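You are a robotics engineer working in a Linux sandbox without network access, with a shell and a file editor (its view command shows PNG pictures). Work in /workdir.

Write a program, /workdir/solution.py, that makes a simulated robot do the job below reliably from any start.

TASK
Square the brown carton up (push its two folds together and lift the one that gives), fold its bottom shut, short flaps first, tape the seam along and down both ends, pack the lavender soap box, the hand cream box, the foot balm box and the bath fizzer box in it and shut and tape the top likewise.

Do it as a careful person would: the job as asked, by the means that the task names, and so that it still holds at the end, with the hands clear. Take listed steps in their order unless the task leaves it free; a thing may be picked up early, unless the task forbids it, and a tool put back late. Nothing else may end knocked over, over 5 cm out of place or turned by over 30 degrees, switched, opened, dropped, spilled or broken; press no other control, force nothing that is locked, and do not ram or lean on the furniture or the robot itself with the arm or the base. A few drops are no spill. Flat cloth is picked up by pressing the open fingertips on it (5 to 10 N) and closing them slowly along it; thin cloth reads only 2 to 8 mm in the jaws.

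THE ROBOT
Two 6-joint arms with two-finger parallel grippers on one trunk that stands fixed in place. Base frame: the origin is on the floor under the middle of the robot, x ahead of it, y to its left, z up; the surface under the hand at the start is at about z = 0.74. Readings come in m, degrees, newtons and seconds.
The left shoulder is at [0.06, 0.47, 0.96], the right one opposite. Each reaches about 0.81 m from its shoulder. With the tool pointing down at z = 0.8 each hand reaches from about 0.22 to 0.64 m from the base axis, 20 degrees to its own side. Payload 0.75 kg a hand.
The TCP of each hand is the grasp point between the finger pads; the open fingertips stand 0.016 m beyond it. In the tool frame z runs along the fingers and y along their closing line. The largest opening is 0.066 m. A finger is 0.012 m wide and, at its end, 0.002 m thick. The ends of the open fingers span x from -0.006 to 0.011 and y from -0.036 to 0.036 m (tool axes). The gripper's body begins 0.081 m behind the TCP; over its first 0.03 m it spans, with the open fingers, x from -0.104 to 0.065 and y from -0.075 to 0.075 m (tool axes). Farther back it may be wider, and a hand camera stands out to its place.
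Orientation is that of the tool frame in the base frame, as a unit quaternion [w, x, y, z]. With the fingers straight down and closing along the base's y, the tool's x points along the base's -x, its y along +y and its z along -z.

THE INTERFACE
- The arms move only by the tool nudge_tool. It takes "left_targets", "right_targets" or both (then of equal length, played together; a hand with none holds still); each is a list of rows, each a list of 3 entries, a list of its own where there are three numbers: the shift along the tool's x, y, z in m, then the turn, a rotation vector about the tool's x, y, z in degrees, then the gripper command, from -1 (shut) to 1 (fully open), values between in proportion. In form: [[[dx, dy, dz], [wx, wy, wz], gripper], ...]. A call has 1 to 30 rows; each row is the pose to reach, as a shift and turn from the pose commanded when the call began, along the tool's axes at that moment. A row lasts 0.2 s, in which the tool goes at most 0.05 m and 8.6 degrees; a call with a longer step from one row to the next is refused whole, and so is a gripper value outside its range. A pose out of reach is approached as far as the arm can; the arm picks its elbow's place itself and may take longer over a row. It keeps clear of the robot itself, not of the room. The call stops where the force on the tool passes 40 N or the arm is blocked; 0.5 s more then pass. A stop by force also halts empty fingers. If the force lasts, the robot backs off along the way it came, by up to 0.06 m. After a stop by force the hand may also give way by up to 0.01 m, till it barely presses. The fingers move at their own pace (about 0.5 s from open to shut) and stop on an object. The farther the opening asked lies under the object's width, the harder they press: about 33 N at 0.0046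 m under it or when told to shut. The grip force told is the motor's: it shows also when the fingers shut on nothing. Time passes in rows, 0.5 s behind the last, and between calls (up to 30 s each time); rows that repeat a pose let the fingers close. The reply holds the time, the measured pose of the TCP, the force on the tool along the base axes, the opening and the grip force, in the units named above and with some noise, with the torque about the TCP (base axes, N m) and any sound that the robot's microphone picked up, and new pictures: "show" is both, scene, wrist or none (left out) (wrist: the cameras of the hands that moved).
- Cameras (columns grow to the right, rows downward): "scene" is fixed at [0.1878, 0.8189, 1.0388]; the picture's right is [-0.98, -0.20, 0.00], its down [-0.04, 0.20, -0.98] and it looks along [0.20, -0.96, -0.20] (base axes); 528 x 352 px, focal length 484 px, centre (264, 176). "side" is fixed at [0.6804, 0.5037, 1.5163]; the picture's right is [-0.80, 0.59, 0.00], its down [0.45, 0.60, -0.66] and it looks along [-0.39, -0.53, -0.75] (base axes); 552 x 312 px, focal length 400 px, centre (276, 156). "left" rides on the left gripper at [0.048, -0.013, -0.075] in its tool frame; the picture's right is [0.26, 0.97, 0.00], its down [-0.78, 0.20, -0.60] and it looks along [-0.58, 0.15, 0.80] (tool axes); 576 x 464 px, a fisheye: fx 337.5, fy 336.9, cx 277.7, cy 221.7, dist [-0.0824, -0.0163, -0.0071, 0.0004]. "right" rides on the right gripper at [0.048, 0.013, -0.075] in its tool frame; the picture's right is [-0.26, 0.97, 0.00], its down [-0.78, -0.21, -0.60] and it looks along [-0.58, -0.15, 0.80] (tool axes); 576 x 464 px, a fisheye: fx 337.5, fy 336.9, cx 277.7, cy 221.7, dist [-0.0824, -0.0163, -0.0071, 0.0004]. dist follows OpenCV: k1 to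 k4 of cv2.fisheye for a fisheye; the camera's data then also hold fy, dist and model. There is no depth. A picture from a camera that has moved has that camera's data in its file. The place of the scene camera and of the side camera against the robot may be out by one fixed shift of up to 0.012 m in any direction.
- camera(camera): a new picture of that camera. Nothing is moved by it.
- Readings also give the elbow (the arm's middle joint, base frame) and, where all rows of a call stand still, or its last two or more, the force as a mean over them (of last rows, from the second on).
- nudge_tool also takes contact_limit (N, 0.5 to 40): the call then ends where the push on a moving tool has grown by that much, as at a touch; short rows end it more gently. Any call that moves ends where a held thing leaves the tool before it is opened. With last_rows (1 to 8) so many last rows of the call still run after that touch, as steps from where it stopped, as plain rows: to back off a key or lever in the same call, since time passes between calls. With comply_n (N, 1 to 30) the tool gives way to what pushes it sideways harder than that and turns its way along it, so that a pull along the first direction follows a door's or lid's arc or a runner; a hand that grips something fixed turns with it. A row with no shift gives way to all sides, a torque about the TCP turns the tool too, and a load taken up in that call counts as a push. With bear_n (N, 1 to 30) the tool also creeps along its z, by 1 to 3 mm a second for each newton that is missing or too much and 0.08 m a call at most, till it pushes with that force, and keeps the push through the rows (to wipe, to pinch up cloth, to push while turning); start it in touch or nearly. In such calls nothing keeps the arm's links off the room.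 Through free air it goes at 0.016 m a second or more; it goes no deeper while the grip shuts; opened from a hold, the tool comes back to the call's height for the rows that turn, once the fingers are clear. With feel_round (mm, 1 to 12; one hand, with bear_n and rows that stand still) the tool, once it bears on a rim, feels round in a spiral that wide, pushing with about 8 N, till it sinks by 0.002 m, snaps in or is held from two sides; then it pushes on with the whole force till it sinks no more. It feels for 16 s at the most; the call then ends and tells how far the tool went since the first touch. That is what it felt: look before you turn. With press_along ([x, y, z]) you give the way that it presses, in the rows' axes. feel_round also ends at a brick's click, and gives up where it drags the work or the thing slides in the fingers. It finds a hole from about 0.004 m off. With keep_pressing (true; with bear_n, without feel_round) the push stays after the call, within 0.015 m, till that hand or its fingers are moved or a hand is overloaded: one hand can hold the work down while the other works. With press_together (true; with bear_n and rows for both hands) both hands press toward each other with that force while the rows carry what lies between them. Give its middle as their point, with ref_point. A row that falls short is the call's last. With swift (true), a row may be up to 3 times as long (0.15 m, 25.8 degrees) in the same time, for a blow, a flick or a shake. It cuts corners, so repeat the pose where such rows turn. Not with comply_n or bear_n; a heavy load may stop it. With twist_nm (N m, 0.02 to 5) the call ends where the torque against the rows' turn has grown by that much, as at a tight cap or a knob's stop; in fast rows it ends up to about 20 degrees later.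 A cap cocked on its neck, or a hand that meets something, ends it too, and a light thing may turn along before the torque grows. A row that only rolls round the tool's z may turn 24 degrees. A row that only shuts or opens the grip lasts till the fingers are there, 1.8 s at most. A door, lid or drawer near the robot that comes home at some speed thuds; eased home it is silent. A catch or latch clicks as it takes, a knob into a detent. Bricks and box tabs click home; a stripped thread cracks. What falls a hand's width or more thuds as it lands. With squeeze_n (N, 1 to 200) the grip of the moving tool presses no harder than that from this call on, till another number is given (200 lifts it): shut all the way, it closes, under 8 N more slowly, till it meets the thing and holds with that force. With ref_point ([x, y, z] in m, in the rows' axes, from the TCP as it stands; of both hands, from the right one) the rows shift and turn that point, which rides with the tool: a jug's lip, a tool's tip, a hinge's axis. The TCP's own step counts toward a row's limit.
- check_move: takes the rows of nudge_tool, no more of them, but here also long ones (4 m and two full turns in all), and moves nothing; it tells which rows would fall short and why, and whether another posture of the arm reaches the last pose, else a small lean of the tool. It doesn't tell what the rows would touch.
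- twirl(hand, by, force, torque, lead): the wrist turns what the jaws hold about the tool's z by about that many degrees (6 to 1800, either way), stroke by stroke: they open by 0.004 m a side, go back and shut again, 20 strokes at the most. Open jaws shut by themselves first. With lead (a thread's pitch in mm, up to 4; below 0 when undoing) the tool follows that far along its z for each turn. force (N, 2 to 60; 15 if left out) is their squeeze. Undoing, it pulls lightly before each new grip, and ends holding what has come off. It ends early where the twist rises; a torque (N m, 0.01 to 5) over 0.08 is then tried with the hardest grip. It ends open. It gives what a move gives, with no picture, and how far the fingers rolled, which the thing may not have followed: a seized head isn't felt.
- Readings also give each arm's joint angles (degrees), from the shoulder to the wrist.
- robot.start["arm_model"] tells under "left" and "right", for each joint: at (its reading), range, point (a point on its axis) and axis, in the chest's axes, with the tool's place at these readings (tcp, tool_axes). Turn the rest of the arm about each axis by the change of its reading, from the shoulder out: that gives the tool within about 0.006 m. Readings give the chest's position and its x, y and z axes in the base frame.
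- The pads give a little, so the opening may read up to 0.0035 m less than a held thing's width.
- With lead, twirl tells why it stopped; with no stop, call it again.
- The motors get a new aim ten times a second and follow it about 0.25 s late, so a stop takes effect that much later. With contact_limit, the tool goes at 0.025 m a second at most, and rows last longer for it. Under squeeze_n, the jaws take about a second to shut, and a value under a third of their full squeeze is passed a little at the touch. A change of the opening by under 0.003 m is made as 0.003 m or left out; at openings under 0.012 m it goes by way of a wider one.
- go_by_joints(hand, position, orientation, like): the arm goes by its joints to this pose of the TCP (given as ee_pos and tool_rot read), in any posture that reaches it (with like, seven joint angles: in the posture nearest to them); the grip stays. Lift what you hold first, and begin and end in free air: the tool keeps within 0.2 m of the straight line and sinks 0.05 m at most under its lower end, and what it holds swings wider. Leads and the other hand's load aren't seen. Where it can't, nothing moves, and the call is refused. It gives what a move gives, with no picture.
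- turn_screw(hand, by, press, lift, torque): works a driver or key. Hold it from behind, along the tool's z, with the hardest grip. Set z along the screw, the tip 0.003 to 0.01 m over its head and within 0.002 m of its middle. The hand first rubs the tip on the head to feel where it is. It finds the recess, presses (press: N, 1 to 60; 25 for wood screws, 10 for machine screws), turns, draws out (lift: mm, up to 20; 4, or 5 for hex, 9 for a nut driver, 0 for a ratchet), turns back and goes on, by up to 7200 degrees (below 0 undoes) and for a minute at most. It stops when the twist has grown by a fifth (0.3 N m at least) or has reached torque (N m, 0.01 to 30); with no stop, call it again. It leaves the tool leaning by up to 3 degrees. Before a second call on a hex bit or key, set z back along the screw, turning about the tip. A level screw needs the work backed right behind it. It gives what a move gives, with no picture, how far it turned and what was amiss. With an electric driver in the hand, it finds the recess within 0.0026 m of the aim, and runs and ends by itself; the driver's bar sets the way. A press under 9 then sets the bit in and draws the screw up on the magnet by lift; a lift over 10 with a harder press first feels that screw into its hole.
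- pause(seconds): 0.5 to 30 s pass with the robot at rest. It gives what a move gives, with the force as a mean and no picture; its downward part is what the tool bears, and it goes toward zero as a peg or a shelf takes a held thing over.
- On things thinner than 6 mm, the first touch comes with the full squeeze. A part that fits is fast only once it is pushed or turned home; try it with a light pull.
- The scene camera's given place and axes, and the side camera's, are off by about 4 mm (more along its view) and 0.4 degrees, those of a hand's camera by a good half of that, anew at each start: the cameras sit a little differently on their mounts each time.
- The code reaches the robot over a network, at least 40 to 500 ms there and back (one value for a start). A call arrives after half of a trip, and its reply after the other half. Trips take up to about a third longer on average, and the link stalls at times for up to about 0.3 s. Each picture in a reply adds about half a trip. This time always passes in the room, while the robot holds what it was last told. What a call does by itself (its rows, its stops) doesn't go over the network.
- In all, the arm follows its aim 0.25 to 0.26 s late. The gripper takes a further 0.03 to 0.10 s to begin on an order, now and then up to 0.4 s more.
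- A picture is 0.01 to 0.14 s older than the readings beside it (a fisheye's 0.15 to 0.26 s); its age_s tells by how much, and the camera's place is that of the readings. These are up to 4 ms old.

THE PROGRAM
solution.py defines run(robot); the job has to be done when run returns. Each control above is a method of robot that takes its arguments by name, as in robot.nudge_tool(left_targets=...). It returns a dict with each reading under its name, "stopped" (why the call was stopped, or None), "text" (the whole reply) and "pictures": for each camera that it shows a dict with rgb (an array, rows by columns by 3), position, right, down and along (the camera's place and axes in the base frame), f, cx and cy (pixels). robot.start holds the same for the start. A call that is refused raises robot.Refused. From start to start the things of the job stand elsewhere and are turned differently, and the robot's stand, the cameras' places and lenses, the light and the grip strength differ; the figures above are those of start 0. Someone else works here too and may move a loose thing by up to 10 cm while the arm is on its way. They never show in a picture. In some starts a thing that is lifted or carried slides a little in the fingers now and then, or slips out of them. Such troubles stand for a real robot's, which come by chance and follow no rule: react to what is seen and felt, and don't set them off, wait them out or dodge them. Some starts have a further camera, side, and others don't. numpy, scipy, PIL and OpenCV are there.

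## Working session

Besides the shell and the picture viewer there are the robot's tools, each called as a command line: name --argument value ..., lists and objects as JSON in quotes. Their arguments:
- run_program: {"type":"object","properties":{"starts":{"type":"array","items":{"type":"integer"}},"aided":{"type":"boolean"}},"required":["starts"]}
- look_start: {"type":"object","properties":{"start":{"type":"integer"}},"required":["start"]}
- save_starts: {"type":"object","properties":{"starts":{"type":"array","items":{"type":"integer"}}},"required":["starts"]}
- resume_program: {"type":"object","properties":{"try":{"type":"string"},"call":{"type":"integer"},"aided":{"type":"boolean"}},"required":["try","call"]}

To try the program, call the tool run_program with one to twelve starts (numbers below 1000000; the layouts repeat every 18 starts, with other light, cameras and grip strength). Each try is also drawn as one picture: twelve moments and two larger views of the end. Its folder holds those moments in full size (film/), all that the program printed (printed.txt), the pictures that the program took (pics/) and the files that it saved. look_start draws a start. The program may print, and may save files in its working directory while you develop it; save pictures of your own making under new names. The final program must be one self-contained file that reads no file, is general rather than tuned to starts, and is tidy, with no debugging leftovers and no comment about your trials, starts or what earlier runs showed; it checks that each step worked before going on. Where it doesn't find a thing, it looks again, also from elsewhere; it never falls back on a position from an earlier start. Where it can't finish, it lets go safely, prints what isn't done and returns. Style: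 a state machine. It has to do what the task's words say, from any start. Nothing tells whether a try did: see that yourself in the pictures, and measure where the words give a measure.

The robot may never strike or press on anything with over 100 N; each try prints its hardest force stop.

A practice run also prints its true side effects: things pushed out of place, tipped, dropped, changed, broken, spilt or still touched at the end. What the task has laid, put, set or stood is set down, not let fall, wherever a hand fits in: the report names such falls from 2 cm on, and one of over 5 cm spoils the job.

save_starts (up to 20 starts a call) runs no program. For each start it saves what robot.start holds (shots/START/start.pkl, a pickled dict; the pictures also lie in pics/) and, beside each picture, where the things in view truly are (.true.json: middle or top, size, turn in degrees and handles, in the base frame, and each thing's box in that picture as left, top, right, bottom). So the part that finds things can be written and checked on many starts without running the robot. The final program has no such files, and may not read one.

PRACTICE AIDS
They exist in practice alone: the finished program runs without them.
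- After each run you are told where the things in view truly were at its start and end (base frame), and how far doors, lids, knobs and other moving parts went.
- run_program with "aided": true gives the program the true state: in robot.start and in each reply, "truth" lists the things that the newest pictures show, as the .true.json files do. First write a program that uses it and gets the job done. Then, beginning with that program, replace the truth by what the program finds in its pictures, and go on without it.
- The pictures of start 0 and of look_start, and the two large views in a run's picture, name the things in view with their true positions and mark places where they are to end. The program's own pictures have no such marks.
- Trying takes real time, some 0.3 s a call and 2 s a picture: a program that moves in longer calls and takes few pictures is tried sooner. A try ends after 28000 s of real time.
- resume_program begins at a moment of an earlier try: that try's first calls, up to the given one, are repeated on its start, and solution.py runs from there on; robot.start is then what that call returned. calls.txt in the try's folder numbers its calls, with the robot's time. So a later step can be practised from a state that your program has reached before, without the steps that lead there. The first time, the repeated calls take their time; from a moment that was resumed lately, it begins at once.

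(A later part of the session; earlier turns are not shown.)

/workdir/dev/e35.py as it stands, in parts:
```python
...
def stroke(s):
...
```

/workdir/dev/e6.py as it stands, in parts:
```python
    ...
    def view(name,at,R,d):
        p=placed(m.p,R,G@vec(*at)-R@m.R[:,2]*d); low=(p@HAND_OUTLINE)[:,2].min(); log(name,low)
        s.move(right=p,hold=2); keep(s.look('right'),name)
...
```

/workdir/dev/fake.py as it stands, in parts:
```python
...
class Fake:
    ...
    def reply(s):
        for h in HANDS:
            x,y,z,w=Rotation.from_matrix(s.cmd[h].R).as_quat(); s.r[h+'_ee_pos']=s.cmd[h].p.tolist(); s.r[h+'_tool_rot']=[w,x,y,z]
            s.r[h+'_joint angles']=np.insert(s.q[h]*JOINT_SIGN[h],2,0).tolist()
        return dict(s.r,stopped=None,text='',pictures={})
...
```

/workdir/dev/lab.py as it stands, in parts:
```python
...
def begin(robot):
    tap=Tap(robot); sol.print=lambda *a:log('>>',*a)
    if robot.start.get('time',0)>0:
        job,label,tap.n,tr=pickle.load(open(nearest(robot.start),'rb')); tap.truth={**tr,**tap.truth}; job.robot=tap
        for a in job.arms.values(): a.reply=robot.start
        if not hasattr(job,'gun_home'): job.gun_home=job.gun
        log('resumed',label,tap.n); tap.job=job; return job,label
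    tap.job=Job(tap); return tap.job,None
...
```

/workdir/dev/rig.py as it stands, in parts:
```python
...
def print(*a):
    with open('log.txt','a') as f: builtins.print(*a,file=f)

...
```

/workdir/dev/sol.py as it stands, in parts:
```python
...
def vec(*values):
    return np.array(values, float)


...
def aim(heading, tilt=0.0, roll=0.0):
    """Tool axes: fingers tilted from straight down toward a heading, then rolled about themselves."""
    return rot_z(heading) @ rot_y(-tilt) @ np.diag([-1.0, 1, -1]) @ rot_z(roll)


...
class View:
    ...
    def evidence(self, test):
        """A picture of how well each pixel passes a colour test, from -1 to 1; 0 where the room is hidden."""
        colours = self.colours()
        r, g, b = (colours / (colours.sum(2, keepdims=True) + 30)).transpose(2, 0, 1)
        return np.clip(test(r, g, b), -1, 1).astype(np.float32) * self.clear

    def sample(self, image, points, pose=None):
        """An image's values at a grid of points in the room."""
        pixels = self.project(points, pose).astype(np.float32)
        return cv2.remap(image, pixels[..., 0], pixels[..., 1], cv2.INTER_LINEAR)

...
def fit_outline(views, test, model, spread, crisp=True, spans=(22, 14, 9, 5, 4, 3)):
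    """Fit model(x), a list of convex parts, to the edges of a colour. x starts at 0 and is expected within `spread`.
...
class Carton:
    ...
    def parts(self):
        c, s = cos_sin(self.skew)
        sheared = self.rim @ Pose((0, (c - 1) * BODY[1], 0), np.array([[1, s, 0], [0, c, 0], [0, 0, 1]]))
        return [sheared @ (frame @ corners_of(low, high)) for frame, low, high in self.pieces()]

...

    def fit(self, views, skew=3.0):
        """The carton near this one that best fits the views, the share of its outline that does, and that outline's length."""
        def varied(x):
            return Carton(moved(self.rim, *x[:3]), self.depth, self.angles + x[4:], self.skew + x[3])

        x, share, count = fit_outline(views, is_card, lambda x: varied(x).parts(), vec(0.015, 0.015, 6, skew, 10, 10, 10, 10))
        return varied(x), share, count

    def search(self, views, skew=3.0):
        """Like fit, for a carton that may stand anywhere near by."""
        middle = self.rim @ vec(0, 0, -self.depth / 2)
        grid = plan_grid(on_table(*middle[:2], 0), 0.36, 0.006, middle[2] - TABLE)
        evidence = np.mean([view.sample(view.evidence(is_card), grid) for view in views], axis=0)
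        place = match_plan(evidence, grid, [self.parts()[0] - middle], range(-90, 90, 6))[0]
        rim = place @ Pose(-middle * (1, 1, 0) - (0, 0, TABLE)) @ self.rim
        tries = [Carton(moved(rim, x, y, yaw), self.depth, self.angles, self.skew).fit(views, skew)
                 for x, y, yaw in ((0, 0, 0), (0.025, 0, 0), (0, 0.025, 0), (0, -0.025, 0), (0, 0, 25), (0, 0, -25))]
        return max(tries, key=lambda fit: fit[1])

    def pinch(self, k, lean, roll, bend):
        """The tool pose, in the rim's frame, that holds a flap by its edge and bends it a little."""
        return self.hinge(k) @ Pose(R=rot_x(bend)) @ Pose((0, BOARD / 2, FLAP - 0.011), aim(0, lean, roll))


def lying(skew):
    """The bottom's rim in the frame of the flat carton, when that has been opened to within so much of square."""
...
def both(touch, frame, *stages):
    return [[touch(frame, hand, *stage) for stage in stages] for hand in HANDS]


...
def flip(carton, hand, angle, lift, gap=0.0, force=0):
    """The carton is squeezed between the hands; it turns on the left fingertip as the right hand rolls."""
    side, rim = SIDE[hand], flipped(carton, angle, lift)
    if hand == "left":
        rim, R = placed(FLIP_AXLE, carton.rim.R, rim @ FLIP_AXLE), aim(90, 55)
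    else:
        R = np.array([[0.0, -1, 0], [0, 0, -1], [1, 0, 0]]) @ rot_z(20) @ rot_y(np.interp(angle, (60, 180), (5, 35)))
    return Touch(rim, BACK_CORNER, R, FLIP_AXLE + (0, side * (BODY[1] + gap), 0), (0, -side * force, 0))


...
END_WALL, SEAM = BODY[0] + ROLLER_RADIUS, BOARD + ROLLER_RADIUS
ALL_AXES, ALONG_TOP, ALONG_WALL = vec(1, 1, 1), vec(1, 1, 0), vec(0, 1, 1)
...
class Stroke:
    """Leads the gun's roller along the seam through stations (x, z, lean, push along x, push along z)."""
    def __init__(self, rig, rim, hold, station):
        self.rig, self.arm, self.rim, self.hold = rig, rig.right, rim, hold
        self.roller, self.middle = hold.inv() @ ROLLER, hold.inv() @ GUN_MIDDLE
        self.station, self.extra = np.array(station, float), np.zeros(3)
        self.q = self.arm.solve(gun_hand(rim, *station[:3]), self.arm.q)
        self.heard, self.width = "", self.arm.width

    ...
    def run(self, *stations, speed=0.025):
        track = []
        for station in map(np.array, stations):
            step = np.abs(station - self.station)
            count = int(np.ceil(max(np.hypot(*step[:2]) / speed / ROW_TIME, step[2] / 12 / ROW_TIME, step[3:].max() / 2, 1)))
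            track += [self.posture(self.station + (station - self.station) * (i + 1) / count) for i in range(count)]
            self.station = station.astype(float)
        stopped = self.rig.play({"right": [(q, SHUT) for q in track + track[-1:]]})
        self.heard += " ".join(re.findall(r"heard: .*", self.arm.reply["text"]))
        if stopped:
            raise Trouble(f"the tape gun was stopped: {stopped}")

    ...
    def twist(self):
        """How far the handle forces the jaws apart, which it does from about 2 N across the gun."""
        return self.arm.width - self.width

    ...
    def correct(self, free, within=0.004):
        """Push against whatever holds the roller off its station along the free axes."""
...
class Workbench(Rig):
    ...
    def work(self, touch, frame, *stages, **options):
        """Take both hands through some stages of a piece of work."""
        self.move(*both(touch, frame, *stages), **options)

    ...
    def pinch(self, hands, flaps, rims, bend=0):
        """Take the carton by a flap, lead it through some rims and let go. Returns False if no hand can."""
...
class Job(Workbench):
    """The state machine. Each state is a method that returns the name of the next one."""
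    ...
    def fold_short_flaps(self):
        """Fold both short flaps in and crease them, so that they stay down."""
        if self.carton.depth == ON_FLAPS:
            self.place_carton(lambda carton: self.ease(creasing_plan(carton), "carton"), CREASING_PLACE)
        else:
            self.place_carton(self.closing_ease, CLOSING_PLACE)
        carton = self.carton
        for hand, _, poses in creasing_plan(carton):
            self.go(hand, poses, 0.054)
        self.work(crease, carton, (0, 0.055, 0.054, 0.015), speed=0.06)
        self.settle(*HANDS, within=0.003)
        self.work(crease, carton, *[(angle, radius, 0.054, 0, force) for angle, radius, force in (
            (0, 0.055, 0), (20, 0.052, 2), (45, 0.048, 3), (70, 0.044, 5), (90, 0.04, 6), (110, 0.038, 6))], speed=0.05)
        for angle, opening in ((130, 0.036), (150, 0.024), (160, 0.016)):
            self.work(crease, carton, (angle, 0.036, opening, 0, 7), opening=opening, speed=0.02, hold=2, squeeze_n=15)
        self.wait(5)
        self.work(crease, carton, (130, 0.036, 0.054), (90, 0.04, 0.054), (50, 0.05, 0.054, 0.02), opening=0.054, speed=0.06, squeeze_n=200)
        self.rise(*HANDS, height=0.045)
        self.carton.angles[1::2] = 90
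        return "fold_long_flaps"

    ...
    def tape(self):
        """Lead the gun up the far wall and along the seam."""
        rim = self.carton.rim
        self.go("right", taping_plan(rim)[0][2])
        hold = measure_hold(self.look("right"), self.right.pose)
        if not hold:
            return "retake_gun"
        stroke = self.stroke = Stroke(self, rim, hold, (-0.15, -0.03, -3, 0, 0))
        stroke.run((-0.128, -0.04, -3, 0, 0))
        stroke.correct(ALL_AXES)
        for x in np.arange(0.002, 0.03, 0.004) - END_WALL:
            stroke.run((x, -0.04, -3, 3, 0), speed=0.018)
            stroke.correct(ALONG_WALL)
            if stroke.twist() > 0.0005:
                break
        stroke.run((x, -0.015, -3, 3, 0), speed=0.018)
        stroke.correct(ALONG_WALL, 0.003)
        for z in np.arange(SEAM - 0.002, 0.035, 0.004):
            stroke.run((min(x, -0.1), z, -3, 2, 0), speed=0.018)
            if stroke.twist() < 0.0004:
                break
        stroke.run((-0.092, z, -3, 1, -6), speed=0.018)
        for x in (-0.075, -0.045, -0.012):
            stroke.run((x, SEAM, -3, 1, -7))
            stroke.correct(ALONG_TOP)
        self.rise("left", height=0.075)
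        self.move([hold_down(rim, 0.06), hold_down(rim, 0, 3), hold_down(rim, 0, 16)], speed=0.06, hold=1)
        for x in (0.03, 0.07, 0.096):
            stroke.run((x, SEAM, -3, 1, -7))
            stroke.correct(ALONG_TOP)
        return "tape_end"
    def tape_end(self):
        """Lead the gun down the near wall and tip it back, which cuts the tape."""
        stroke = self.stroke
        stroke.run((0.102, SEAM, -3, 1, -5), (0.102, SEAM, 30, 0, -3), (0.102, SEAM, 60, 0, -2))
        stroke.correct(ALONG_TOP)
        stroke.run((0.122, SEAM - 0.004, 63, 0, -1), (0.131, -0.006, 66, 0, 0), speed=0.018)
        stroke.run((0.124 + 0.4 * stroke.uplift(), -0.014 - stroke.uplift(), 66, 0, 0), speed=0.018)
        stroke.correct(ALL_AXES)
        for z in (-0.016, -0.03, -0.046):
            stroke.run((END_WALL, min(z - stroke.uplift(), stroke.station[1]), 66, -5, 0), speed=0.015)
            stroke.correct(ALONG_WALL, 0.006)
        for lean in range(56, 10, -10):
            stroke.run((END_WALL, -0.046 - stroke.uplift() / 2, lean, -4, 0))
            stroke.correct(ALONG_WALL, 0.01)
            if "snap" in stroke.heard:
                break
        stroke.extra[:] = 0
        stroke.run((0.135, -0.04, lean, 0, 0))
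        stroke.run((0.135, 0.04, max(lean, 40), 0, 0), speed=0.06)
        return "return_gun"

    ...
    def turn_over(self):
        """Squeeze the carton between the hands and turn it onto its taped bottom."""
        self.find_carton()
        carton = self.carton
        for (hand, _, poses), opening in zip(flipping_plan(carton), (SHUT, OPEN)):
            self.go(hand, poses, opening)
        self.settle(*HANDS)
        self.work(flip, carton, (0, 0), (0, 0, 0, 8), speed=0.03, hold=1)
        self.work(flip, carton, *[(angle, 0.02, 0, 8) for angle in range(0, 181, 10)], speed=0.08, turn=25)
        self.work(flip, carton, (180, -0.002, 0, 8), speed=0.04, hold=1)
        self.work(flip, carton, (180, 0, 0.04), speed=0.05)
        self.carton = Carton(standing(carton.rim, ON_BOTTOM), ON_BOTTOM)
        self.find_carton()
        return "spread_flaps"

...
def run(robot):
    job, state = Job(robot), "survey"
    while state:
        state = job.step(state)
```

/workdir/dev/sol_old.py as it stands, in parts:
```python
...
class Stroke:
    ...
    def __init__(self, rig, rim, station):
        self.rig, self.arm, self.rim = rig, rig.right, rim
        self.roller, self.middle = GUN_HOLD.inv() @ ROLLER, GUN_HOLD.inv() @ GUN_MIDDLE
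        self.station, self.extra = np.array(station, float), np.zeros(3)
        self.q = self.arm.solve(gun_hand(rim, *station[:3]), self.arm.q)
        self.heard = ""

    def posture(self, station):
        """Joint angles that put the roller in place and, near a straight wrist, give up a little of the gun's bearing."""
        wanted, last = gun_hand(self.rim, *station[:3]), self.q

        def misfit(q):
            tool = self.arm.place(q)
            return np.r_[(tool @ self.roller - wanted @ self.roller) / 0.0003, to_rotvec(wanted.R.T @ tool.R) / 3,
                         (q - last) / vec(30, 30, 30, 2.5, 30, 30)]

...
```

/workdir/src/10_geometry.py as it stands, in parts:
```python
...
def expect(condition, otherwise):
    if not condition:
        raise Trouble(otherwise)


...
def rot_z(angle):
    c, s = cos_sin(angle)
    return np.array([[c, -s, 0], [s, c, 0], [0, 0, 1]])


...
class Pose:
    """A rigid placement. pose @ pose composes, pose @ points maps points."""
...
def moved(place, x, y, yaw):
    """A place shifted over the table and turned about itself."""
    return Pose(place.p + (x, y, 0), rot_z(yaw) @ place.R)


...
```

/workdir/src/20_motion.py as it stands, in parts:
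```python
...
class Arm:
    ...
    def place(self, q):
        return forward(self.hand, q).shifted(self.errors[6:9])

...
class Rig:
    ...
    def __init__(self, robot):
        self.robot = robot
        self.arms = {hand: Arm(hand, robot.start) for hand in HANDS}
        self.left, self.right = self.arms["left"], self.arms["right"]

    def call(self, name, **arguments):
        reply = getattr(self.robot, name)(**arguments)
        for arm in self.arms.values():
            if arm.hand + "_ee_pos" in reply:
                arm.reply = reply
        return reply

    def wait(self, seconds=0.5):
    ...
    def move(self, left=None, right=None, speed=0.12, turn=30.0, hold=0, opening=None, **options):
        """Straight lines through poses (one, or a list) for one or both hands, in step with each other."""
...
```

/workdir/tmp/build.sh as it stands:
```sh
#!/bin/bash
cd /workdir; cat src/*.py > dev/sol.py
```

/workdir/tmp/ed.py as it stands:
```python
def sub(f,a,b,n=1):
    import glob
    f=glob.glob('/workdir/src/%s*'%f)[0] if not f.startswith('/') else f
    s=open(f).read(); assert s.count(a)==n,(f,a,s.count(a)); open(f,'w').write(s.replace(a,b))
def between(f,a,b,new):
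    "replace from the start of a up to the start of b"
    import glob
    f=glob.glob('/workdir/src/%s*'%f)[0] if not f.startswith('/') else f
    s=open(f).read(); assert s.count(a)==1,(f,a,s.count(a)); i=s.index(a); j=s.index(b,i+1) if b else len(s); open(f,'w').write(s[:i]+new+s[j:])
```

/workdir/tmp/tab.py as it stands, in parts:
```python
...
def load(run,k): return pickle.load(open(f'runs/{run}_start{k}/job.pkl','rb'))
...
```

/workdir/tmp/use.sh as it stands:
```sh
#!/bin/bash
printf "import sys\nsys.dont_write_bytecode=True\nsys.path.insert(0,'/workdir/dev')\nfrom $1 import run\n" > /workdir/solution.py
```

View /workdir/tmp/a.png

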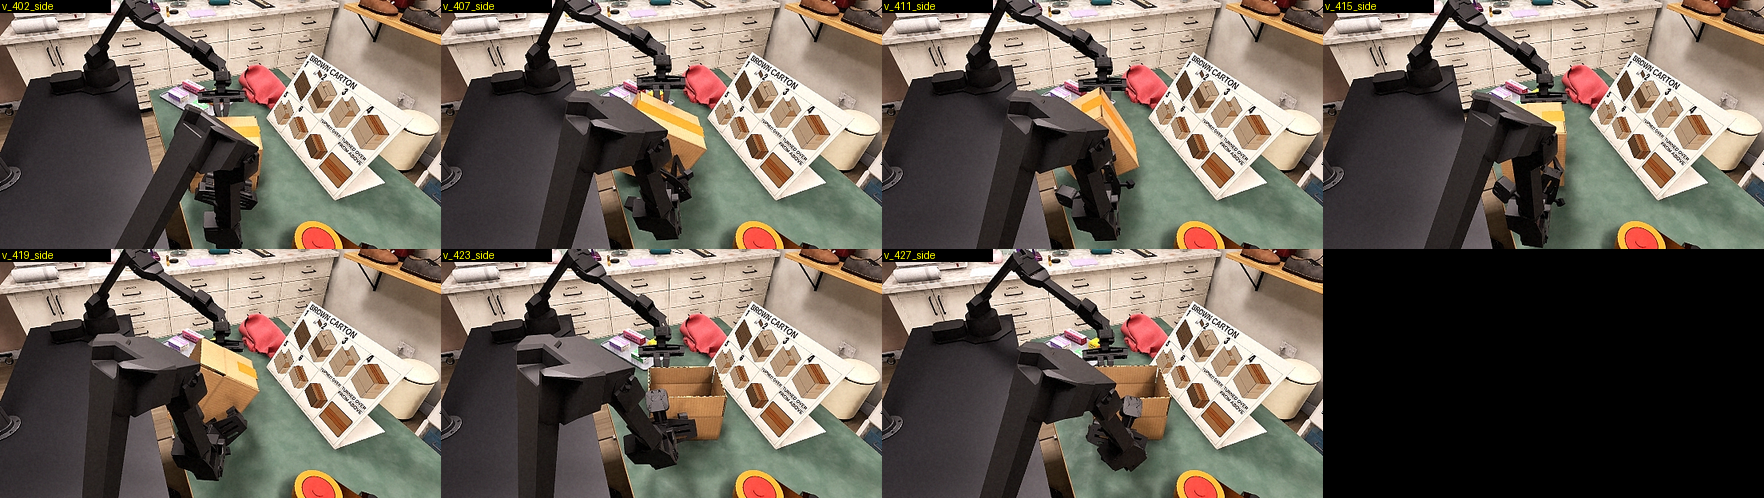

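```bash
cd /workdir
grep -n "^def \|^class \|^[A-Z_, ]* = " src/10_geometry.py src/25_space.py src/40_flat.py src/45_table.py src/50_views.py | cut -d: -f3- | cut -c1-170; sed -n '/^def outline/,$p' src/30_camera.py; cat src/62_boxes.py
```

```text
TABLE = 0.74
HANDS = ("left", "right")
OTHER = {"left": "right", "right": "left"}
RANDOM = np.random.default_rng(0)
class Trouble(Exception):
def expect(condition, otherwise):
def vec(*values):
def unit(v):
def wrap(angle):
def cos_sin(angle):
def rot_x(angle):
def rot_y(angle):
def rot_z(angle):
def from_rotvec(v):
def to_rotvec(R):
class Pose:
class Touch(Pose):
def on_table(x, y, yaw):
def moved(place, x, y, yaw):
def bearing(v):
def aim(heading, tilt=0.0, roll=0.0):
def placed(point, R, at):
SHOULDER = {"left": vec(0.06, 0.47, 0.96), "right": vec(0.06, -0.47, 0.96)}
JOINT_SIGN = {"left": vec(-1, 1, 1, -1, 1, -1), "right": vec(1, 1, 1, 1, 1, 1)}
JOINT_RANGE = np.array([[-175, 175], [-104, 70], [2, 178], [-175, 175], [-105, 126], [-175, 175]], float)
UPPER_ARM, FOREARM, HAND = vec(0.06, 0, 0.3), 0.3, 0.2
def links(hand, q):
    R = forearm @ rot_z(q[3]) @ rot_y(q[4]) @ rot_z(q[5])
def forward(hand, q):
def inverse(hand, pose, near=None):
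    M = (rot_z(arm[0]) @ rot_y(arm[1] + arm[2])).T @ pose.R
def joint_margin(q):
def gravity_load(hand, q):
def block_points(low, high, spacing=0.025):
def corners_of(low, high):
class Block:
TABLE_TOP = Block(Pose(), (-1, -2, 0), (2, 2, TABLE))
STAND = Block(Pose(), (-0.4, -0.62, 0), (0.165, 0.62, 0.83))
HAND_BODY = np.vstack([block_points(*corners) for corners in (
def hand_points(opening):
def limb_points(arm, q):
class Space:
def comfort(track):
def best_track(arm, poses):
def by_distance(places, origin):
def easiest(options, ease):
def slide_way(start, goal, room):
LENGTH, WIDTH, FLAP, BOARD = 0.2, 0.14, 0.07, 0.0035
NEAR_FOLD, FAR_FOLD, FLAT_TOP = -0.1, 0.239, 0.0125
FLAT_MIDDLE = vec(0.0695, 0, FLAT_TOP)
FLAT_BLOCK = ((NEAR_FOLD, -0.121, 0), (FAR_FOLD, 0.121, FLAT_TOP))
def flat_edges():
def spot_flat(view, near=(0.4, -0.2), reach=0.42):
def camera_over_flat(view, guess):
def sight_flat(view, near):
TRAY_FLOOR = 0.004
TRAY_BLOCK = ((-0.145, -0.095, 0), (0.145, 0.095, 0.012))
TRAY_SHAPE = np.array([(sx * (x + 0.012 * c), sy * (y + 0.012 * s), z)
def spot_tray(view, near=(0.42, 0.2), reach=0.4):
def sight_tray(view, near):
CLUTTER_HEIGHT = 0.28
class Table:
ERROR_SPREAD = vec(0.6, 0.6, 0.6, 4, 4, 4, 0.015, 0.015, 0.015, 0.003, 0.003, 0.003, 0.3, 0.3, 0.3)
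USUAL_POSTURE = {"left": vec(-50, 25, 85, 0, 70, -50), "right": vec(35, 20, 95, 0, 65, 35)}
def viewing_postures(space, points, distances, count, share=0.62):
        R = aim(RANDOM.uniform(-180, 180), RANDOM.uniform(0, 80), RANDOM.uniform(-180, 180))
def telling_tour(space, postures, count):
def fit_errors(sightings):
def explain(sightings):
def outline(view, parts):
    """Points on the outline of convex parts in a view, as weights of their corners, with their pixels and normals."""
    corners = np.vstack(parts)
    ahead = unit(corners.mean(0) - view.pose.p)
    across = unit(np.cross(view.pose.R[:, 1], ahead))
    local = (corners - view.pose.p) @ np.array([across, np.cross(ahead, across), ahead]).T
    flat = local[:, :2] / np.maximum(local[:, 2:], 0.005)
    firsts = np.cumsum([0] + [len(part) for part in parts])
    hulls = [a + cv2.convexHull(flat[a:b].astype(np.float32), returnPoints=False).ravel() for a, b in zip(firsts, firsts[1:])]
    sides = [(hull, np.roll(hull, -1), unit((flat[np.roll(hull, -1)] - flat[hull])[:, ::-1] * (1, -1) + 1e-12)) for hull in hulls]
    ends, shares = [], []
    for i, j, outward in (side for hull in sides for side in zip(*hull)):
        count = int(np.linalg.norm(corners[j] - corners[i]) / 0.006 + 0.7)
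        t = (np.arange(count)[:, None] + 0.5) / max(count, 1)
        between = local[i] + t * (local[j] - local[i])
        beside = between[:, :2] / np.maximum(between[:, 2:], 0.005) + 0.008 * outward
        free = np.all([((beside[:, None] - flat[a]) * n).sum(2).max(1) > 0 for a, _, n in sides], axis=0)
        ends += [(i, j)] * free.sum()
        shares += list(t[free])
    first, last = np.eye(len(corners))[np.reshape(ends, (-1, 2)).astype(int).T]
    weights = first + np.reshape(shares, (-1, 1)) * (last - first)
    pixels = view.project(weights @ corners)
    normal = unit(view.project((weights + 0.01 * (last - first)) @ corners) - pixels)[:, ::-1] * (1, -1)
    seen = view.shows(pixels)
    return weights[seen], pixels[seen], normal[seen]


def fit_outline(views, test, model, spread, crisp=True, spans=(22, 14, 9, 5, 4, 3)):
    """Fit model(x), a list of convex parts, to the edges of a colour. x starts at 0 and is expected within `spread`.

    Returns x, the share of the outline in view that lies on an edge, and the number of its points in view."""
    images, x = [(view.evidence(test), view.colours() if crisp else None) for view in views], np.zeros(len(spread))

    def misfit(x):
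        corners = np.vstack(model(x * spread))
        return np.concatenate([((view.project(weights @ corners) - found) * normal).sum(1)
                               for view, weights, found, normal in edges] + [x])

    for span in spans:
        edges, count = [], 0
        for view, (image, colours) in zip(views, images):
            weights, pixels, normal = outline(view, model(x * spread))
            found, used = find_edges(view, image, pixels, normal, span, 0.45, colours)
            edges.append((view, weights[used], found[used], normal[used]))
            count += len(pixels)
        x = least_squares(misfit, x, loss="cauchy", f_scale=span / 4, max_nfev=10).x
    fits = (np.abs(misfit(x)[:-len(x)]) < 2).sum()
    return x * spread, fits / max(count, 1), count


# --------------------------------------------------------------- the boxes
# A box's frame lies in the middle of its underside, x along its length. It is gripped across its width.
# seat: x, y and yaw in the carton; lean: about its length, away from a near wall; rake: of the hand toward its end.

def is_pink(r, g, b):
    return np.minimum(np.minimum(r - g, r - b) - 0.05, b - g + 0.005) / 0.03


def is_purple(r, g, b):
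    return np.minimum(np.minimum(r - g - 0.01, b - g - 0.02), b - r + 0.015) / 0.02


def is_green(r, g, b):
    return np.minimum(g - r - 0.09, g - b - 0.04) / 0.03


def is_yellow(r, g, b):
    return np.minimum(g - b - 0.15, r - g + 0.02) / 0.04


Box = namedtuple("Box", "size tint seat lean rake depth")
BOXES = {"hand cream box": Box(vec(0.115, 0.036, 0.034), is_pink, (0, -0.044, 0), 17, 10, 0.012),
         "lavender soap box": Box(vec(0.082, 0.054, 0.03), is_purple, (-0.056, 0.02, 90), -21, 7, 0.015),
         "foot balm box": Box(vec(0.072, 0.044, 0.028), is_green, (0.056, 0.021, 90), 21, 7, 0.015),
         "bath fizzer box": Box(vec(0.052, 0.052, 0.05), is_yellow, (0.0025, 0.021, 90), 0, 7, 0.016)}


def box_grasp(box):
    return placed(FINGERTIP, aim(0) @ rot_y(-box.rake), (0, 0, box.size[2] - box.depth))


def box_opening(box):
    return min(OPEN, box.size[1] + 0.024)


def picking_plans(place, box):
    """The ways to come down on a box."""
    grasps = [moved(place, 0, 0, turn) @ box_grasp(box) for turn in range(0, 360, 90 if box.size[0] == box.size[1] else 180)]
    return [[("left", hand_points(box_opening(box)), [grasp.shifted(0, 0, 0.08), grasp])] for grasp in grasps]


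def box_seat(rim, box):
    """The tool pose that sets a box's lower edge down just over the carton's floor."""
    x, y, yaw = box.seat
    edge = vec(0, np.sign(box.lean) * box.size[1] / 2, 0)
    return rim @ placed(edge, rot_z(yaw) @ rot_x(-box.lean), vec(x, y, FLOOR + 0.003) + rot_z(yaw) @ edge) @ box_grasp(box)


def box_block(box):
    return box.size * (-0.5, -0.5, 0), box.size * (0.5, 0.5, 1)


def spot_box(views, box, near, reach, table):
    """The place within reach where most of a box's colour shows, and how much of it."""
    grid = plan_grid(on_table(*near[:2], 0), reach, 0.005, 0.7 * box.size[2])
    tinted = sum(view.sample(np.maximum(view.evidence(box.tint), 0), grid) for view in views)
    seen = sum(view.sample(view.clear, grid).astype(float) for view in views)
    in_front = grid[..., 0] < np.interp(grid[..., 1], table.ys, table.far) - 0.02
    amount = cv2.GaussianBlur(in_front * tinted / np.maximum(seen, min(2, len(views))), (0, 0), 3)
    return grid[np.unravel_index(amount.argmax(), amount.shape)], amount.max()


def match_top(views, box, near, reach, turns):
    """The place near a given one where a box's top best fits the edges and colours in the views, and a score up to 1."""
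    length, width = np.round(500 * box.size[:2]).astype(int)
    grid = plan_grid(near, reach + 0.001 * np.hypot(length, width) + 0.006, 0.001, box.size[2])
    plans = [np.dstack([np.sqrt(view.sample(view.colours(), grid)), view.sample(view.clear, grid)]) for view in views]
    tint = np.mean([view.sample(np.maximum(view.evidence(box.tint), 0), grid) for view in views], axis=0)
    middle, span, best = len(grid) // 2, int(1000 * reach), (None, -1)

    def turned(image):
        return cv2.warpAffine(image, cv2.getRotationMatrix2D((middle, middle), turn, 1), image.shape[:2])

    def window(image, size, dx=0, dy=0):
        return cv2.blur(image, size)[middle + dy - span:middle + dy + span + 1, middle + dx - span:middle + dx + span + 1]

    for turn in turns:
        sides = np.zeros((2, 4, 2 * span + 1, 2 * span + 1))
        for plan in map(turned, plans):
            seen = cv2.erode((plan[..., 3] > 0.99).astype(np.float32), np.ones((3, 3)))
            for k, (dx, dy, size, run) in enumerate(((1, 0, (1, 2 * width - 5), length), (0, 1, (2 * length - 5, 1), width))):
                step = cv2.blur(cv2.Sobel(plan[..., :3], -1, dx, dy), (1 + 8 * dy, 1 + 8 * dx))
                edge = np.tanh(np.linalg.norm(step, axis=2) / 9) * seen
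                for row, image in zip(sides, (edge, seen)):
                    row[2 * k:2 * k + 2] += [window(image, size, s * run * dx, s * run * dy) for s in (-1, 1)]
        score = np.sqrt((sides[0] + 0.03) / (sides[1] + 0.15)).mean(0) ** 2
        score *= 0.5 + 0.5 * np.tanh(window(turned(tint), (2 * length + 1, 2 * width + 1)) / 0.15)
        if score.max() > best[1]:
            row, column = np.unravel_index(score.argmax(), score.shape)
            best = near @ Pose(R=rot_z(turn)) @ Pose((0.001 * (column - span), 0.001 * (row - span), 0)), score.max()
    return best


def find_box(views, box, near, reach, table):
    """A box's place on the tray or the table and a score, or (None, 0) where its colour doesn't show."""
    spot, amount = spot_box(views, box, near, reach, table)
    if amount < 0.05:
        return None, 0
    rough = match_top(views, box, Pose((*spot[:2], TABLE + TRAY_FLOOR)), 0.025 + 0.4 * box.size[0], range(-90, 90, 5))[0]
    return match_top(views, box, rough, 0.005, range(-4, 5))


def packing_plan(rim):
    return [("left", hand_points(OPEN), [box_seat(rim, box).shifted(0, 0, 0.12), box_seat(rim, box)]) for box in BOXES.values()]
```

```bash
cd /workdir; sed -n '/^class View/,/^def outline/p' src/30_camera.py | head -120; sed -n '/^class Touch/,/^def placed/p' src/10_geometry.py; sed -n '/^def comfort/,$p' src/25_space.py
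```

```text
class View:
    """A picture from a hand's fisheye camera, with the place it was taken from."""

    def __init__(self, picture, arm):
        self.focal, self.centre = vec(picture["f"], picture["fy"]), vec(picture["cx"], picture["cy"])
        self.dist = np.array(picture["dist"], float)
        self.hand, self.joints, self.mount = arm.hand, arm.read_joints(), arm.read_pose().inv() @ camera_pose(picture)
        self.pose = true_camera(arm.hand, self.joints, self.mount, arm.errors)
        self.rgb = np.asarray(picture["rgb"])
        self.clear = self.unobstructed(arm.width)
        self.gains = arm.gains = self.white_balance(arm.gains)

    def bend(self, angle):
        t = np.minimum(angle, 1.25) ** 2
        k = self.dist
        return 1 + t * (k[0] + t * (k[1] + t * (k[2] + t * k[3])))

    def project(self, points, pose=None):
        q = (pose or self.pose).inv() @ points
        radius = np.hypot(q[..., 0], q[..., 1]) + 1e-12
        angle = np.arctan2(radius, q[..., 2])
        return self.centre + self.focal * q[..., :2] * (angle * self.bend(angle) / radius)[..., None]

    def unobstructed(self, opening):
        """1 where the picture shows the room, 0 on the fingers and outside the lens's circle."""
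        mask = np.zeros(self.rgb.shape[:2], np.uint8)
        cv2.circle(mask, tuple(int(v) for v in self.centre), 305, 1, -1)
        for side in (-1, 1):
            corners = (FINGER_CORNERS + (0, opening / 2, 0)) * (1, side, 1)
            hull = cv2.convexHull(self.project(corners, self.mount).astype(np.int32))
            cv2.fillConvexPoly(mask, hull, 0)
            cv2.polylines(mask, [hull], True, 0, 26)
        mask[:2] = mask[-2:] = mask[:, :2] = mask[:, -2:] = 0
        return mask

    def white_balance(self, gains):
        """Gains that give the green table top its usual colour; the given ones where too little of it shows."""
        pixels = cv2.blur(self.rgb, (3, 3))[::3, ::3][self.clear[::3, ::3] > 0].astype(float)
        (r, g, b), total = pixels.T, pixels.sum(1) + 30
        green = (np.abs((g - r) / total - 0.08) < 0.05) & (np.abs((g - b) / total - 0.02) < 0.05) & (total > 170)
        return MAT_COLOUR / np.median(pixels[green], axis=0) if green.sum() > 1500 else gains

    def colours(self):
        return cv2.GaussianBlur(self.rgb.astype(np.float32), (0, 0), 0.8) * self.gains.astype(np.float32)

    def evidence(self, test):
        """A picture of how well each pixel passes a colour test, from -1 to 1; 0 where the room is hidden."""
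        colours = self.colours()
        r, g, b = (colours / (colours.sum(2, keepdims=True) + 30)).transpose(2, 0, 1)
        return np.clip(test(r, g, b), -1, 1).astype(np.float32) * self.clear

    def sample(self, image, points, pose=None):
        """An image's values at a grid of points in the room."""
        pixels = self.project(points, pose).astype(np.float32)
        return cv2.remap(image, pixels[..., 0], pixels[..., 1], cv2.INTER_LINEAR)

    def shows(self, pixels):
        return map_coordinates(self.clear, [pixels[..., 1], pixels[..., 0]], order=0) > 0


def is_mat(r, g, b):
    return np.minimum(g - r - 0.032, 0.16 - (g - r)) / 0.03


def is_surely_mat(r, g, b):
    return np.minimum(is_mat(r, g, b), (g - b + 0.005) / 0.015)


def is_not_mat(r, g, b):
    return -is_mat(r, g, b)


def is_card(r, g, b):
    return np.minimum((2 * r - g - b - 0.05) / 0.13, (g - b - 0.02) / 0.04)


def is_red(r, g, b):
    return np.minimum((r - 2 * g + b - 0.08) / 0.1, (r - b - 0.06) / 0.06)


def is_tape(r, g, b):
    return np.minimum((r - b - 0.25) / 0.1, (g - b - 0.05) / 0.05)


def is_grey(r, g, b):
    return np.minimum(is_not_mat(r, g, b), np.minimum(0.05 - (r - b), r + g + b - 0.88) / 0.03)


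# ---------------------------------------------------------------- outlines

def plan_grid(frame, reach, step, height):
    """Points of a level square grid in a frame; rows follow y, columns x."""
    axis = np.arange(-round(reach / step), round(reach / step) + 1) * step
    x, y = np.meshgrid(axis, axis)
    return frame @ np.stack([x, y, np.full_like(x, height)], -1)


def match_plan(evidence, grid, parts, yaws):
    """Where on the table convex parts, seen from above, best fit evidence laid out on a grid. Returns (place, score)."""
    step = grid[0, 1, 0] - grid[0, 0, 0]
    half = int(np.linalg.norm(np.vstack(parts)[:, :2], axis=1).max() / step) + 6
    best = (None, -np.inf)
    for yaw in yaws:
        inside = np.zeros((2 * half + 1,) * 2, np.uint8)
        for part in parts:
            corners = 8 * (half + (part @ rot_z(yaw).T)[:, :2] / step)
            cv2.fillConvexPoly(inside, cv2.convexHull(np.round(corners).astype(np.int32)), 1, shift=3)
        band = np.ones((9, 9), np.uint8)
        kernel = 2.0 * inside - 0.5 * cv2.erode(inside, band) - cv2.dilate(inside, band)
        score = cv2.filter2D(evidence, -1, kernel / np.abs(kernel).sum(), borderType=cv2.BORDER_CONSTANT)
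        if score.max() > best[1]:
            best = (on_table(*grid[np.unravel_index(score.argmax(), score.shape)][:2], yaw), score.max())
    return best


def find_edges(view, image, pixels, normal, span, least, colours=None):
    """The strongest fall of an image along each normal, within span pixels, and which of them are clear edges.

    With colours given, an edge is put where they change fastest within that fall."""
    steps = np.arange(-span - 2, span + 2.01, 0.5)
class Touch(Pose):
    """The tool pose that brings a point of the tool to a place in a frame, where it is to push with a force."""

    def __init__(self, frame, point, R, at, force=(0, 0, 0)):
        pose = frame @ placed(point, R, at)
        super().__init__(pose.p, pose.R)
        self.point, self.at, self.force = np.array(point, float), frame @ at, frame.R @ force


def on_table(x, y, yaw):
    return Pose((x, y, TABLE), rot_z(yaw))


def moved(place, x, y, yaw):
    """A place shifted over the table and turned about itself."""
    return Pose(place.p + (x, y, 0), rot_z(yaw) @ place.R)


def bearing(v):
    return np.degrees(np.arctan2(v[1], v[0]))


def aim(heading, tilt=0.0, roll=0.0):
    """Tool axes: fingers tilted from straight down toward a heading, then rolled about themselves."""
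    return rot_z(heading) @ rot_y(-tilt) @ np.diag([-1.0, 1, -1]) @ rot_z(roll)


def placed(point, R, at):
def comfort(track):
    """How well postures keep off the joints' stops, a stretched elbow and a straight wrist: under 0 is too near."""
    if any(q is None for q in track) or np.abs(np.diff(track, axis=0)).max(initial=0) > 70:
        return -1.0
    return min(min((joint_margin(q) - 6) / 6, (q[2] - 22) / 16, (abs(q[4]) - 12) / 4) for q in track)


def best_track(arm, poses):
    """The joint angles through a row of poses in the better of the wrist's two postures; None if neither will do."""
    q, tracks = arm.solve(poses[0]), []
    if q is None:
        return None
    for near in sorted((q, np.r_[q[:3], wrap(q[3] + 180), -q[4], wrap(q[5] + 180)]), key=lambda q: abs(q[3])):
        track = []
        for pose in poses:
            near = arm.solve(pose, near)
            if near is None:
                return None
            track.append(near)
        if comfort(track) >= 0:
            tracks.append(track)
    return max(tracks, key=lambda track: min(comfort(track), 1) - np.abs(track)[:, 3].max() / 90, default=None)


def by_distance(places, origin):
    return sorted(places, key=lambda place: np.linalg.norm(place.p - origin.p) + 0.002 * abs(wrap(place.yaw - origin.yaw)))


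def easiest(options, ease):
    """The first option with an ease of 1 or more, else the one with the most; None if none is over 0."""
    best, most = None, 0
    for option in options:
        value = ease(option)
        if value >= 1:
            return option
        if value > most:
            best, most = option, value
    return best


def slide_way(start, goal, room):
    """Places through which a thing can be slid from start to goal with room all round; None if there are none."""
    least = min(0.012, room(start) - 0.004, room(goal) - 0.004)
    for spread in np.linspace(0, 0.07, 150):
        stops = [start, moved(start.toward(goal, RANDOM.uniform(0, 1) ** 2), *RANDOM.normal(0, spread, 2), 0), goal]
        way = [a.toward(b, t) for a, b in zip(stops, stops[1:]) for t in np.linspace(0, 1, 6)[1:]]
        if all(room(place) > least for place in way):
            return way
    return None
```

```bash
cd /workdir/tmp; cat > e.py <<'E'
from ed import *
between('60','    def fit(self','    def pinch(','''    def fit(self, views, skew=3.0):
        """The carton near this one that best fits the views, the share of its outline that does, and that outline's length."""
        def varied(x):
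            return Carton(moved(self.rim, *x[:3]), self.depth, self.angles + x[4:], self.skew + x[3])

        spread = vec(0.015, 0.015, 6, skew, 10, 10, 10, 10)
        x, share, count = fit_outline(views, is_card, lambda x: varied(x).parts(), spread)
        return varied(x), share - 0.03 * np.maximum(np.abs(x / spread)[3:] - 2, 0).sum(), count

    def search(self, views, skew=3.0):
        """Like fit, for a carton that may stand anywhere near by: tried where it would show all over as card."""
        middle = self.rim @ vec(0, 0, -self.depth / 2)
        points = 0.95 * (self.points() - middle)
        shifts = np.array(list(product(np.arange(-0.156, 0.16, 0.012), np.arange(-0.156, 0.16, 0.012), [0])))
        images = [cv2.blur(view.evidence(is_card), (7, 7)) for view in views]
        places = []
        for turn in range(-90, 90, 10):
            grid = middle + shifts[:, None] + points @ rot_z(turn).T
            scores = sum(view.sample(image, grid) for view, image in zip(views, images)).mean(1)
            places.append((scores.max(), Pose(middle + shifts[scores.argmax()], rot_z(turn)) @ Pose(-middle) @ self.rim))
        places.sort(key=lambda place: -place[0])
        fits = [Carton(rim, self.depth, self.angles, self.skew).fit(views, skew) for _, rim in places[:4]]
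        return max(fits, key=lambda fit: fit[1])

''')
sub('61','aim(90, 55)','aim(90, 66)')
between('80','        stroke = self.stroke = Stroke(','        stroke.run((-0.092, z','''        stroke = self.stroke = Stroke(self, rim, hold, (-0.15, -0.03, -3, 0, 0))
        stroke.run((-0.128, -0.042, -3, 0, 0))
        stroke.correct(ALL_AXES)
        for x in np.arange(-0.1, -0.07, 0.005):
            stroke.run((x, -0.042, -3, 5, 0), speed=0.018)
            if "rip" in stroke.heard or stroke.twist() > 0.0018:
                break
        stroke.correct(ALONG_WALL)
        stroke.run((x, -0.012, -3, 5, 0), speed=0.018)
        stroke.correct(ALONG_WALL, 0.003)
        stroke.run((x, 0, -3, 5, 0), speed=0.018)
        for z in np.arange(SEAM - 0.002, 0.035, 0.004):
            stroke.run((-0.1, z, -3, 2, 0), speed=0.018)
            if stroke.twist() < 0.0004:
                break
''')
sub('80','((130, 0.036), (150, 0.024), (160, 0.016))','((130, 0.036), (145, 0.028), (155, 0.022))')
E
python3 e.py; bash build.sh; cd ..; ls runs/069_start1/*.pkl runs/056_start1/*.pkl; cat > tmp/s1.py <<'E'
import sys,glob; sys.path.insert(0,'/workdir/dev')
from lab import *
for f in sorted(glob.glob('/workdir/runs/069*/fit_*.pkl')+glob.glob('/workdir/runs/05[56]*/fit_*.pkl')):
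    c,views,tr=pickle.load(open(f,'rb'))
    if len(views)<2: continue
    a=c.fit(views); out=[]
    for d in ((0,0,0),(.07,-.05,30),(-.06,.08,-50)):
        t0=time.time(); c2=Carton(moved(c.rim,*d),c.depth,c.angles,c.skew); b=c2.search(views,3 if abs(c.rim.R[2,2])>.9 else 12)
        out.append('%s %.0f sk%.0f %.2f'%(np.round(b[0].rim.p[:2]*1e3),b[0].rim.yaw,b[0].skew,b[1]))
    print(f[14:],np.round(a[0].rim.p[:2]*1e3),'%.0f %.2f |'%(a[0].rim.yaw,a[1]),' | '.join(out),'%.1fs'%(time.time()-t0))
E
python3 tmp/s1.py
```

```text
runs/056_start1/fit_167.pkl
runs/056_start1/fit_189.pkl
runs/056_start1/fit_198.pkl
runs/056_start1/fit_211.pkl
runs/056_start1/fit_243.pkl
runs/056_start1/fit_248.pkl
runs/056_start1/fit_260.pkl
runs/069_start1/fit_389.pkl
runs/069_start1/fit_411.pkl
runs/069_start1/fit_419.pkl
056_start1/fit_167.pkl [390. -95.] -105 0.72 | [390. -95.] -105 sk50 0.72 | [390. -96.] -105 sk50 0.73 | [390. -95.] -105 sk50 0.72 1.5s
056_start1/fit_189.pkl [424. -52.] -105 0.77 | [424. -52.] -105 sk-1 0.78 | [424. -52.] -105 sk-1 0.78 | [424. -52.] -105 sk-1 0.78 1.5s
056_start1/fit_211.pkl [380. -98.] -71 0.77 | [380. -98.] -71 sk1 0.78 | [380. -98.] -71 sk1 0.78 | [380. -98.] -71 sk1 0.78 1.7s
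056_start1/fit_243.pkl [377. -89.] 104 0.77 | [377. -89.] 104 sk3 0.81 | [377. -89.] 104 sk3 0.81 | [377. -89.] 104 sk3 0.81 1.7s
056_start1/fit_260.pkl [ 386. -110.] 165 0.79 | [ 386. -110.] 165 sk3 0.80 | [ 386. -110.] 165 sk3 0.79 | [ 386. -110.] 165 sk3 0.80 1.7s
069_start1/fit_389.pkl [ 384. -111.] 163 0.77 | [ 384. -111.] 163 sk2 0.81 | [ 384. -111.] 163 sk2 0.85 | [ 384. -111.] 163 sk2 0.80 1.4s
069_start1/fit_411.pkl [ 406. -124.] 161 0.33 | [ 421. -127.] 161 sk-2 0.79 | [ 421. -126.] 161 sk-2 0.80 | [ 421. -126.] 161 sk-2 0.79 1.3s
```

```bash
cd /workdir/tmp; cat > e.py <<'E'
from ed import *
sub('20','''        self.left, self.right = self.arms["left"], self.arms["right"]
''','''        self.left, self.right = self.arms["left"], self.arms["right"]
        self.heard = ""
''')
sub('20','''                arm.reply = reply
        return reply''','''                arm.reply = reply
        self.heard += " ".join(re.findall(r"heard:( .*)", reply["text"]))
        return reply''')
sub('65','''        self.heard, self.width = "", self.arm.width''','''        self.width, rig.heard = self.arm.width, ""''')
sub('65','''        self.heard += " ".join(re.findall(r"heard: .*", self.arm.reply["text"]))
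''','')
sub('80','"rip" in stroke.heard','"rip" in self.heard')
sub('80','"snap" in stroke.heard','"snap" in self.heard')
sub('70','''        self.move(*both(touch, frame, *stages), **options)''','''        stopped = self.move(*both(touch, frame, *stages), **options)
        if stopped and "left the tool" in stopped:
            stopped = self.move(*both(touch, frame, stages[-1]), **options)
        expect(not stopped or "left the tool" in stopped, f"the hands were stopped: {stopped}")''')
sub('80','''        self.work(flip, carton, *[(angle, 0.02, 0, 8) for angle in range(0, 181, 10)], speed=0.08, turn=25)
        self.work(flip, carton, (180, -0.002, 0, 8), speed=0.04, hold=1)
        self.work(flip, carton, (180, 0, 0.04), speed=0.05)
''','''        self.heard = ""
        for first in range(0, 180, 45):
            self.work(flip, carton, *[(angle, 0.02, 0, 8) for angle in np.linspace(first, first + 45, 5)], speed=0.08, turn=25)
            if "thud" in self.heard:
                self.work(flip, carton, (first + 45, 0.02, 0.04), speed=0.05)
                break
        else:
            self.work(flip, carton, (180, -0.002, 0, 8), speed=0.04, hold=1)
            self.work(flip, carton, (180, 0, 0.04), speed=0.05)
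''')
sub('/workdir/dev/lab.py',"        if not hasattr(job,'gun_home'): job.gun_home=job.gun\n","        for k,v in vars(Job(tap)).items(): job.__dict__.setdefault(k,v)\n        if job.gun_home is None: job.gun_home=job.gun\n")
E
python3 e.py; bash build.sh; cd ..; cat dev/dry.py | head -60; grep -n "text" dev/fake.py | head
```

```text
"""planning dry run on pickled layouts: python3 dev/dry.py run k"""
import sys,time,os; sys.dont_write_bytecode=True; sys.path.insert(0,'/workdir/dev')
import sol
from sol import *
import fake,pickle,lab
np.set_printoptions(precision=3,suppress=True,linewidth=170)
SOFT=('fingers','long flaps do','not square')
def expect_(c,m):
    if not c and not any(w in m for w in SOFT): raise Trouble(m)
sol.expect=expect_
class Dry(Job):
    def look(s,hand): s.wait(); return None
    def inspect(s,hand,points,count=1):
        v=Job.inspect(s,hand,points,count)
        if len(v)<count: print('    FEW VIEWS',hand,len(v))
        return v
    def find_carton(s,skew=3):
        for h in HANDS: s.inspect(h,s.carton.points())
    def check_carton(s,*h): pass
    def find_tray(s,v): pass
    def sight(s,hand,name,count): s.park(hand); return count
    def learn(s): pass
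    def find_boxes(s,v,n):
        if not s.boxes: Job.find_boxes(s,v,n)
    def carry_carton(s,goal):
        a=s.carton.rim; Job.carry_carton(s,goal); print('    carry',a.p,round(a.yaw),'->',s.carton.rim.p,round(s.carton.rim.yaw),'goal',goal.p,round(goal.yaw))
    def pinch(s,h,f,rims,b=0):
        r=Job.pinch(s,h,f,rims,b)
        if r: print('    pinched to',rims[-1].p,round(rims[-1].yaw))
        return r
    def slide(s,way,grips,*a):
        r=Job.slide(s,way,grips,*a); print('    slide',list(grips),way[0].p,round(way[0].yaw),'->',way[-1].p,round(way[-1].yaw),r); return r
    def tape_end(s): s.rise('right',height=.1); return 'return_gun'
if __name__=='__main__':
  for k in sys.argv[2:]:
    j,t=pickle.load(open(f'/workdir/runs/{sys.argv[1]}_start{k}/job.pkl','rb')); f=fake.Fake('start1')
    f.cmd={h:a.sent for h,a in j.arms.items()}; f.q={h:a.read_joints() for h,a in j.arms.items()}
    s=Dry(f); s.__dict__.update({n:v for n,v in j.__dict__.items() if n not in('robot','things')})
    for a in s.arms.values(): a.holds=None
    state='take_stock'; print('=== layout',k); f0,m0=sol.fit_gun,sol.match_top
    try:
      while state:
        t0=time.process_time(); r0=f.r['time']; sol.print=lambda *a:None; was=state; state=s.step(state)
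        if was=='take_stock': sol.fit_gun=lambda v,g:(g,1); sol.match_top=lambda v,b,n,*a:(n,1); print('  gun',s.gun.p,round(s.gun.yaw),'table',s.table.outline[:,0].min(0),s.table.outline[:,0].max(0))
        extra=''
        if was=='sight_flat': extra=s.squaring_ease(s.flat)
        if was=='fold_long_flaps': extra=s.closing_ease(s.carton)
        print('  %s cpu %.0f robot %.0f'%(was,time.process_time()-t0,f.r['time']-r0),extra)
        if s.visits[was]>6: raise Trouble('loop')
    except Trouble as e: print('  TROUBLE in',state,e)
    s.robot=None; pickle.dump((s,state),open(f'/tmp/dry{k}.pkl','wb')); sol.fit_gun,sol.match_top=f0,m0
22:        return dict(s.r,stopped=None,text='',pictures={})
47:        return dict(pictures={camera:p},text='',stopped=None,truth=s.truth)
```

```bash
cd /workdir; (timeout 500 python3 dev/dry.py 053 1 > /tmp/d1.txt 2>&1 &) ; timeout 500 python3 dev/dry.py 053 2 2>&1 | cut -c1-150 | tail -32; sleep 5; grep -i "trouble\|fold_long\|Error" /tmp/d1.txt; sed -i "s/^UNTIL=.*/UNTIL=[]/; s/^VERBOSE=.*/VERBOSE=True/" dev/cfg.py; bash tmp/use.sh g1
```

```text
  take_stock cpu 7 robot 0 
    slide ['left'] [0.384 0.156 0.74 ] 67 -> [0.38 0.25 0.74] 67 True
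  clear_tray cpu 0 robot 28 
    slide ['left', 'right'] [ 0.294 -0.219  0.74 ] -80 -> [ 0.45 -0.05  0.74] -100 False
    slide ['right'] [ 0.294 -0.219  0.74 ] -80 -> [ 0.4   -0.084  0.74 ] -80 True
  align_flat cpu 3 robot 21 
  sight_flat cpu 0 robot 10 0.0
    slide ['left', 'right'] [ 0.4   -0.084  0.74 ] -80 -> [ 0.45 -0.05  0.74] -100 True
  align_flat cpu 3 robot 25 
  sight_flat cpu 0 robot 10 1.0
  open_flat cpu 0 robot 42 
  straighten cpu 0 robot 34 
    pinched to [ 0.38  -0.1    0.909] -70
  stand_up cpu 0 robot 27 
  fold_short_flaps cpu 0 robot 34 
    pinched to [ 0.395 -0.16   0.91 ] 170
    carry [ 0.38  -0.1    0.911] 110 -> [ 0.395 -0.16   0.911] 170 goal [ 0.395 -0.16   0.911] 170
  fold_long_flaps cpu 34 robot 64 0.0
Traceback (most recent call last):
  File "/workdir/dev/dry.py", line 43, in <module>
    t0=time.process_time(); r0=f.r['time']; sol.print=lambda *a:None; was=state; state=s.step(state)
                                                                                       ~~~~~~^^^^^^^
  File "/workdir/dev/sol.py", line 1796, in step
    return getattr(self, state)()
           ~~~~~~~~~~~~~~~~~~~~^^
  File "/workdir/dev/sol.py", line 2010, in fetch_gun
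    return "tape" if measure_hold(self.look("right"), self.right.pose) else "retake_gun"
                     ~~~~~~~~~~~~^^^^^^^^^^^^^^^^^^^^^^^^^^^^^^^^^^^^^
  File "/workdir/dev/sol.py", line 1420, in measure_hold
    tape = view.evidence(is_tape)
           ^^^^^^^^^^^^^
AttributeError: 'NoneType' object has no attribute 'evidence'
  fold_long_flaps cpu 1 robot 62 1.0
AttributeError: 'NoneType' object has no attribute 'evidence'
```

```bash
cd /workdir; sed -i 's/^sol.expect=expect_/sol.expect=expect_; sol.measure_hold=lambda *a:GUN_HOLD/' dev/dry.py
```

```text
(no output)
```

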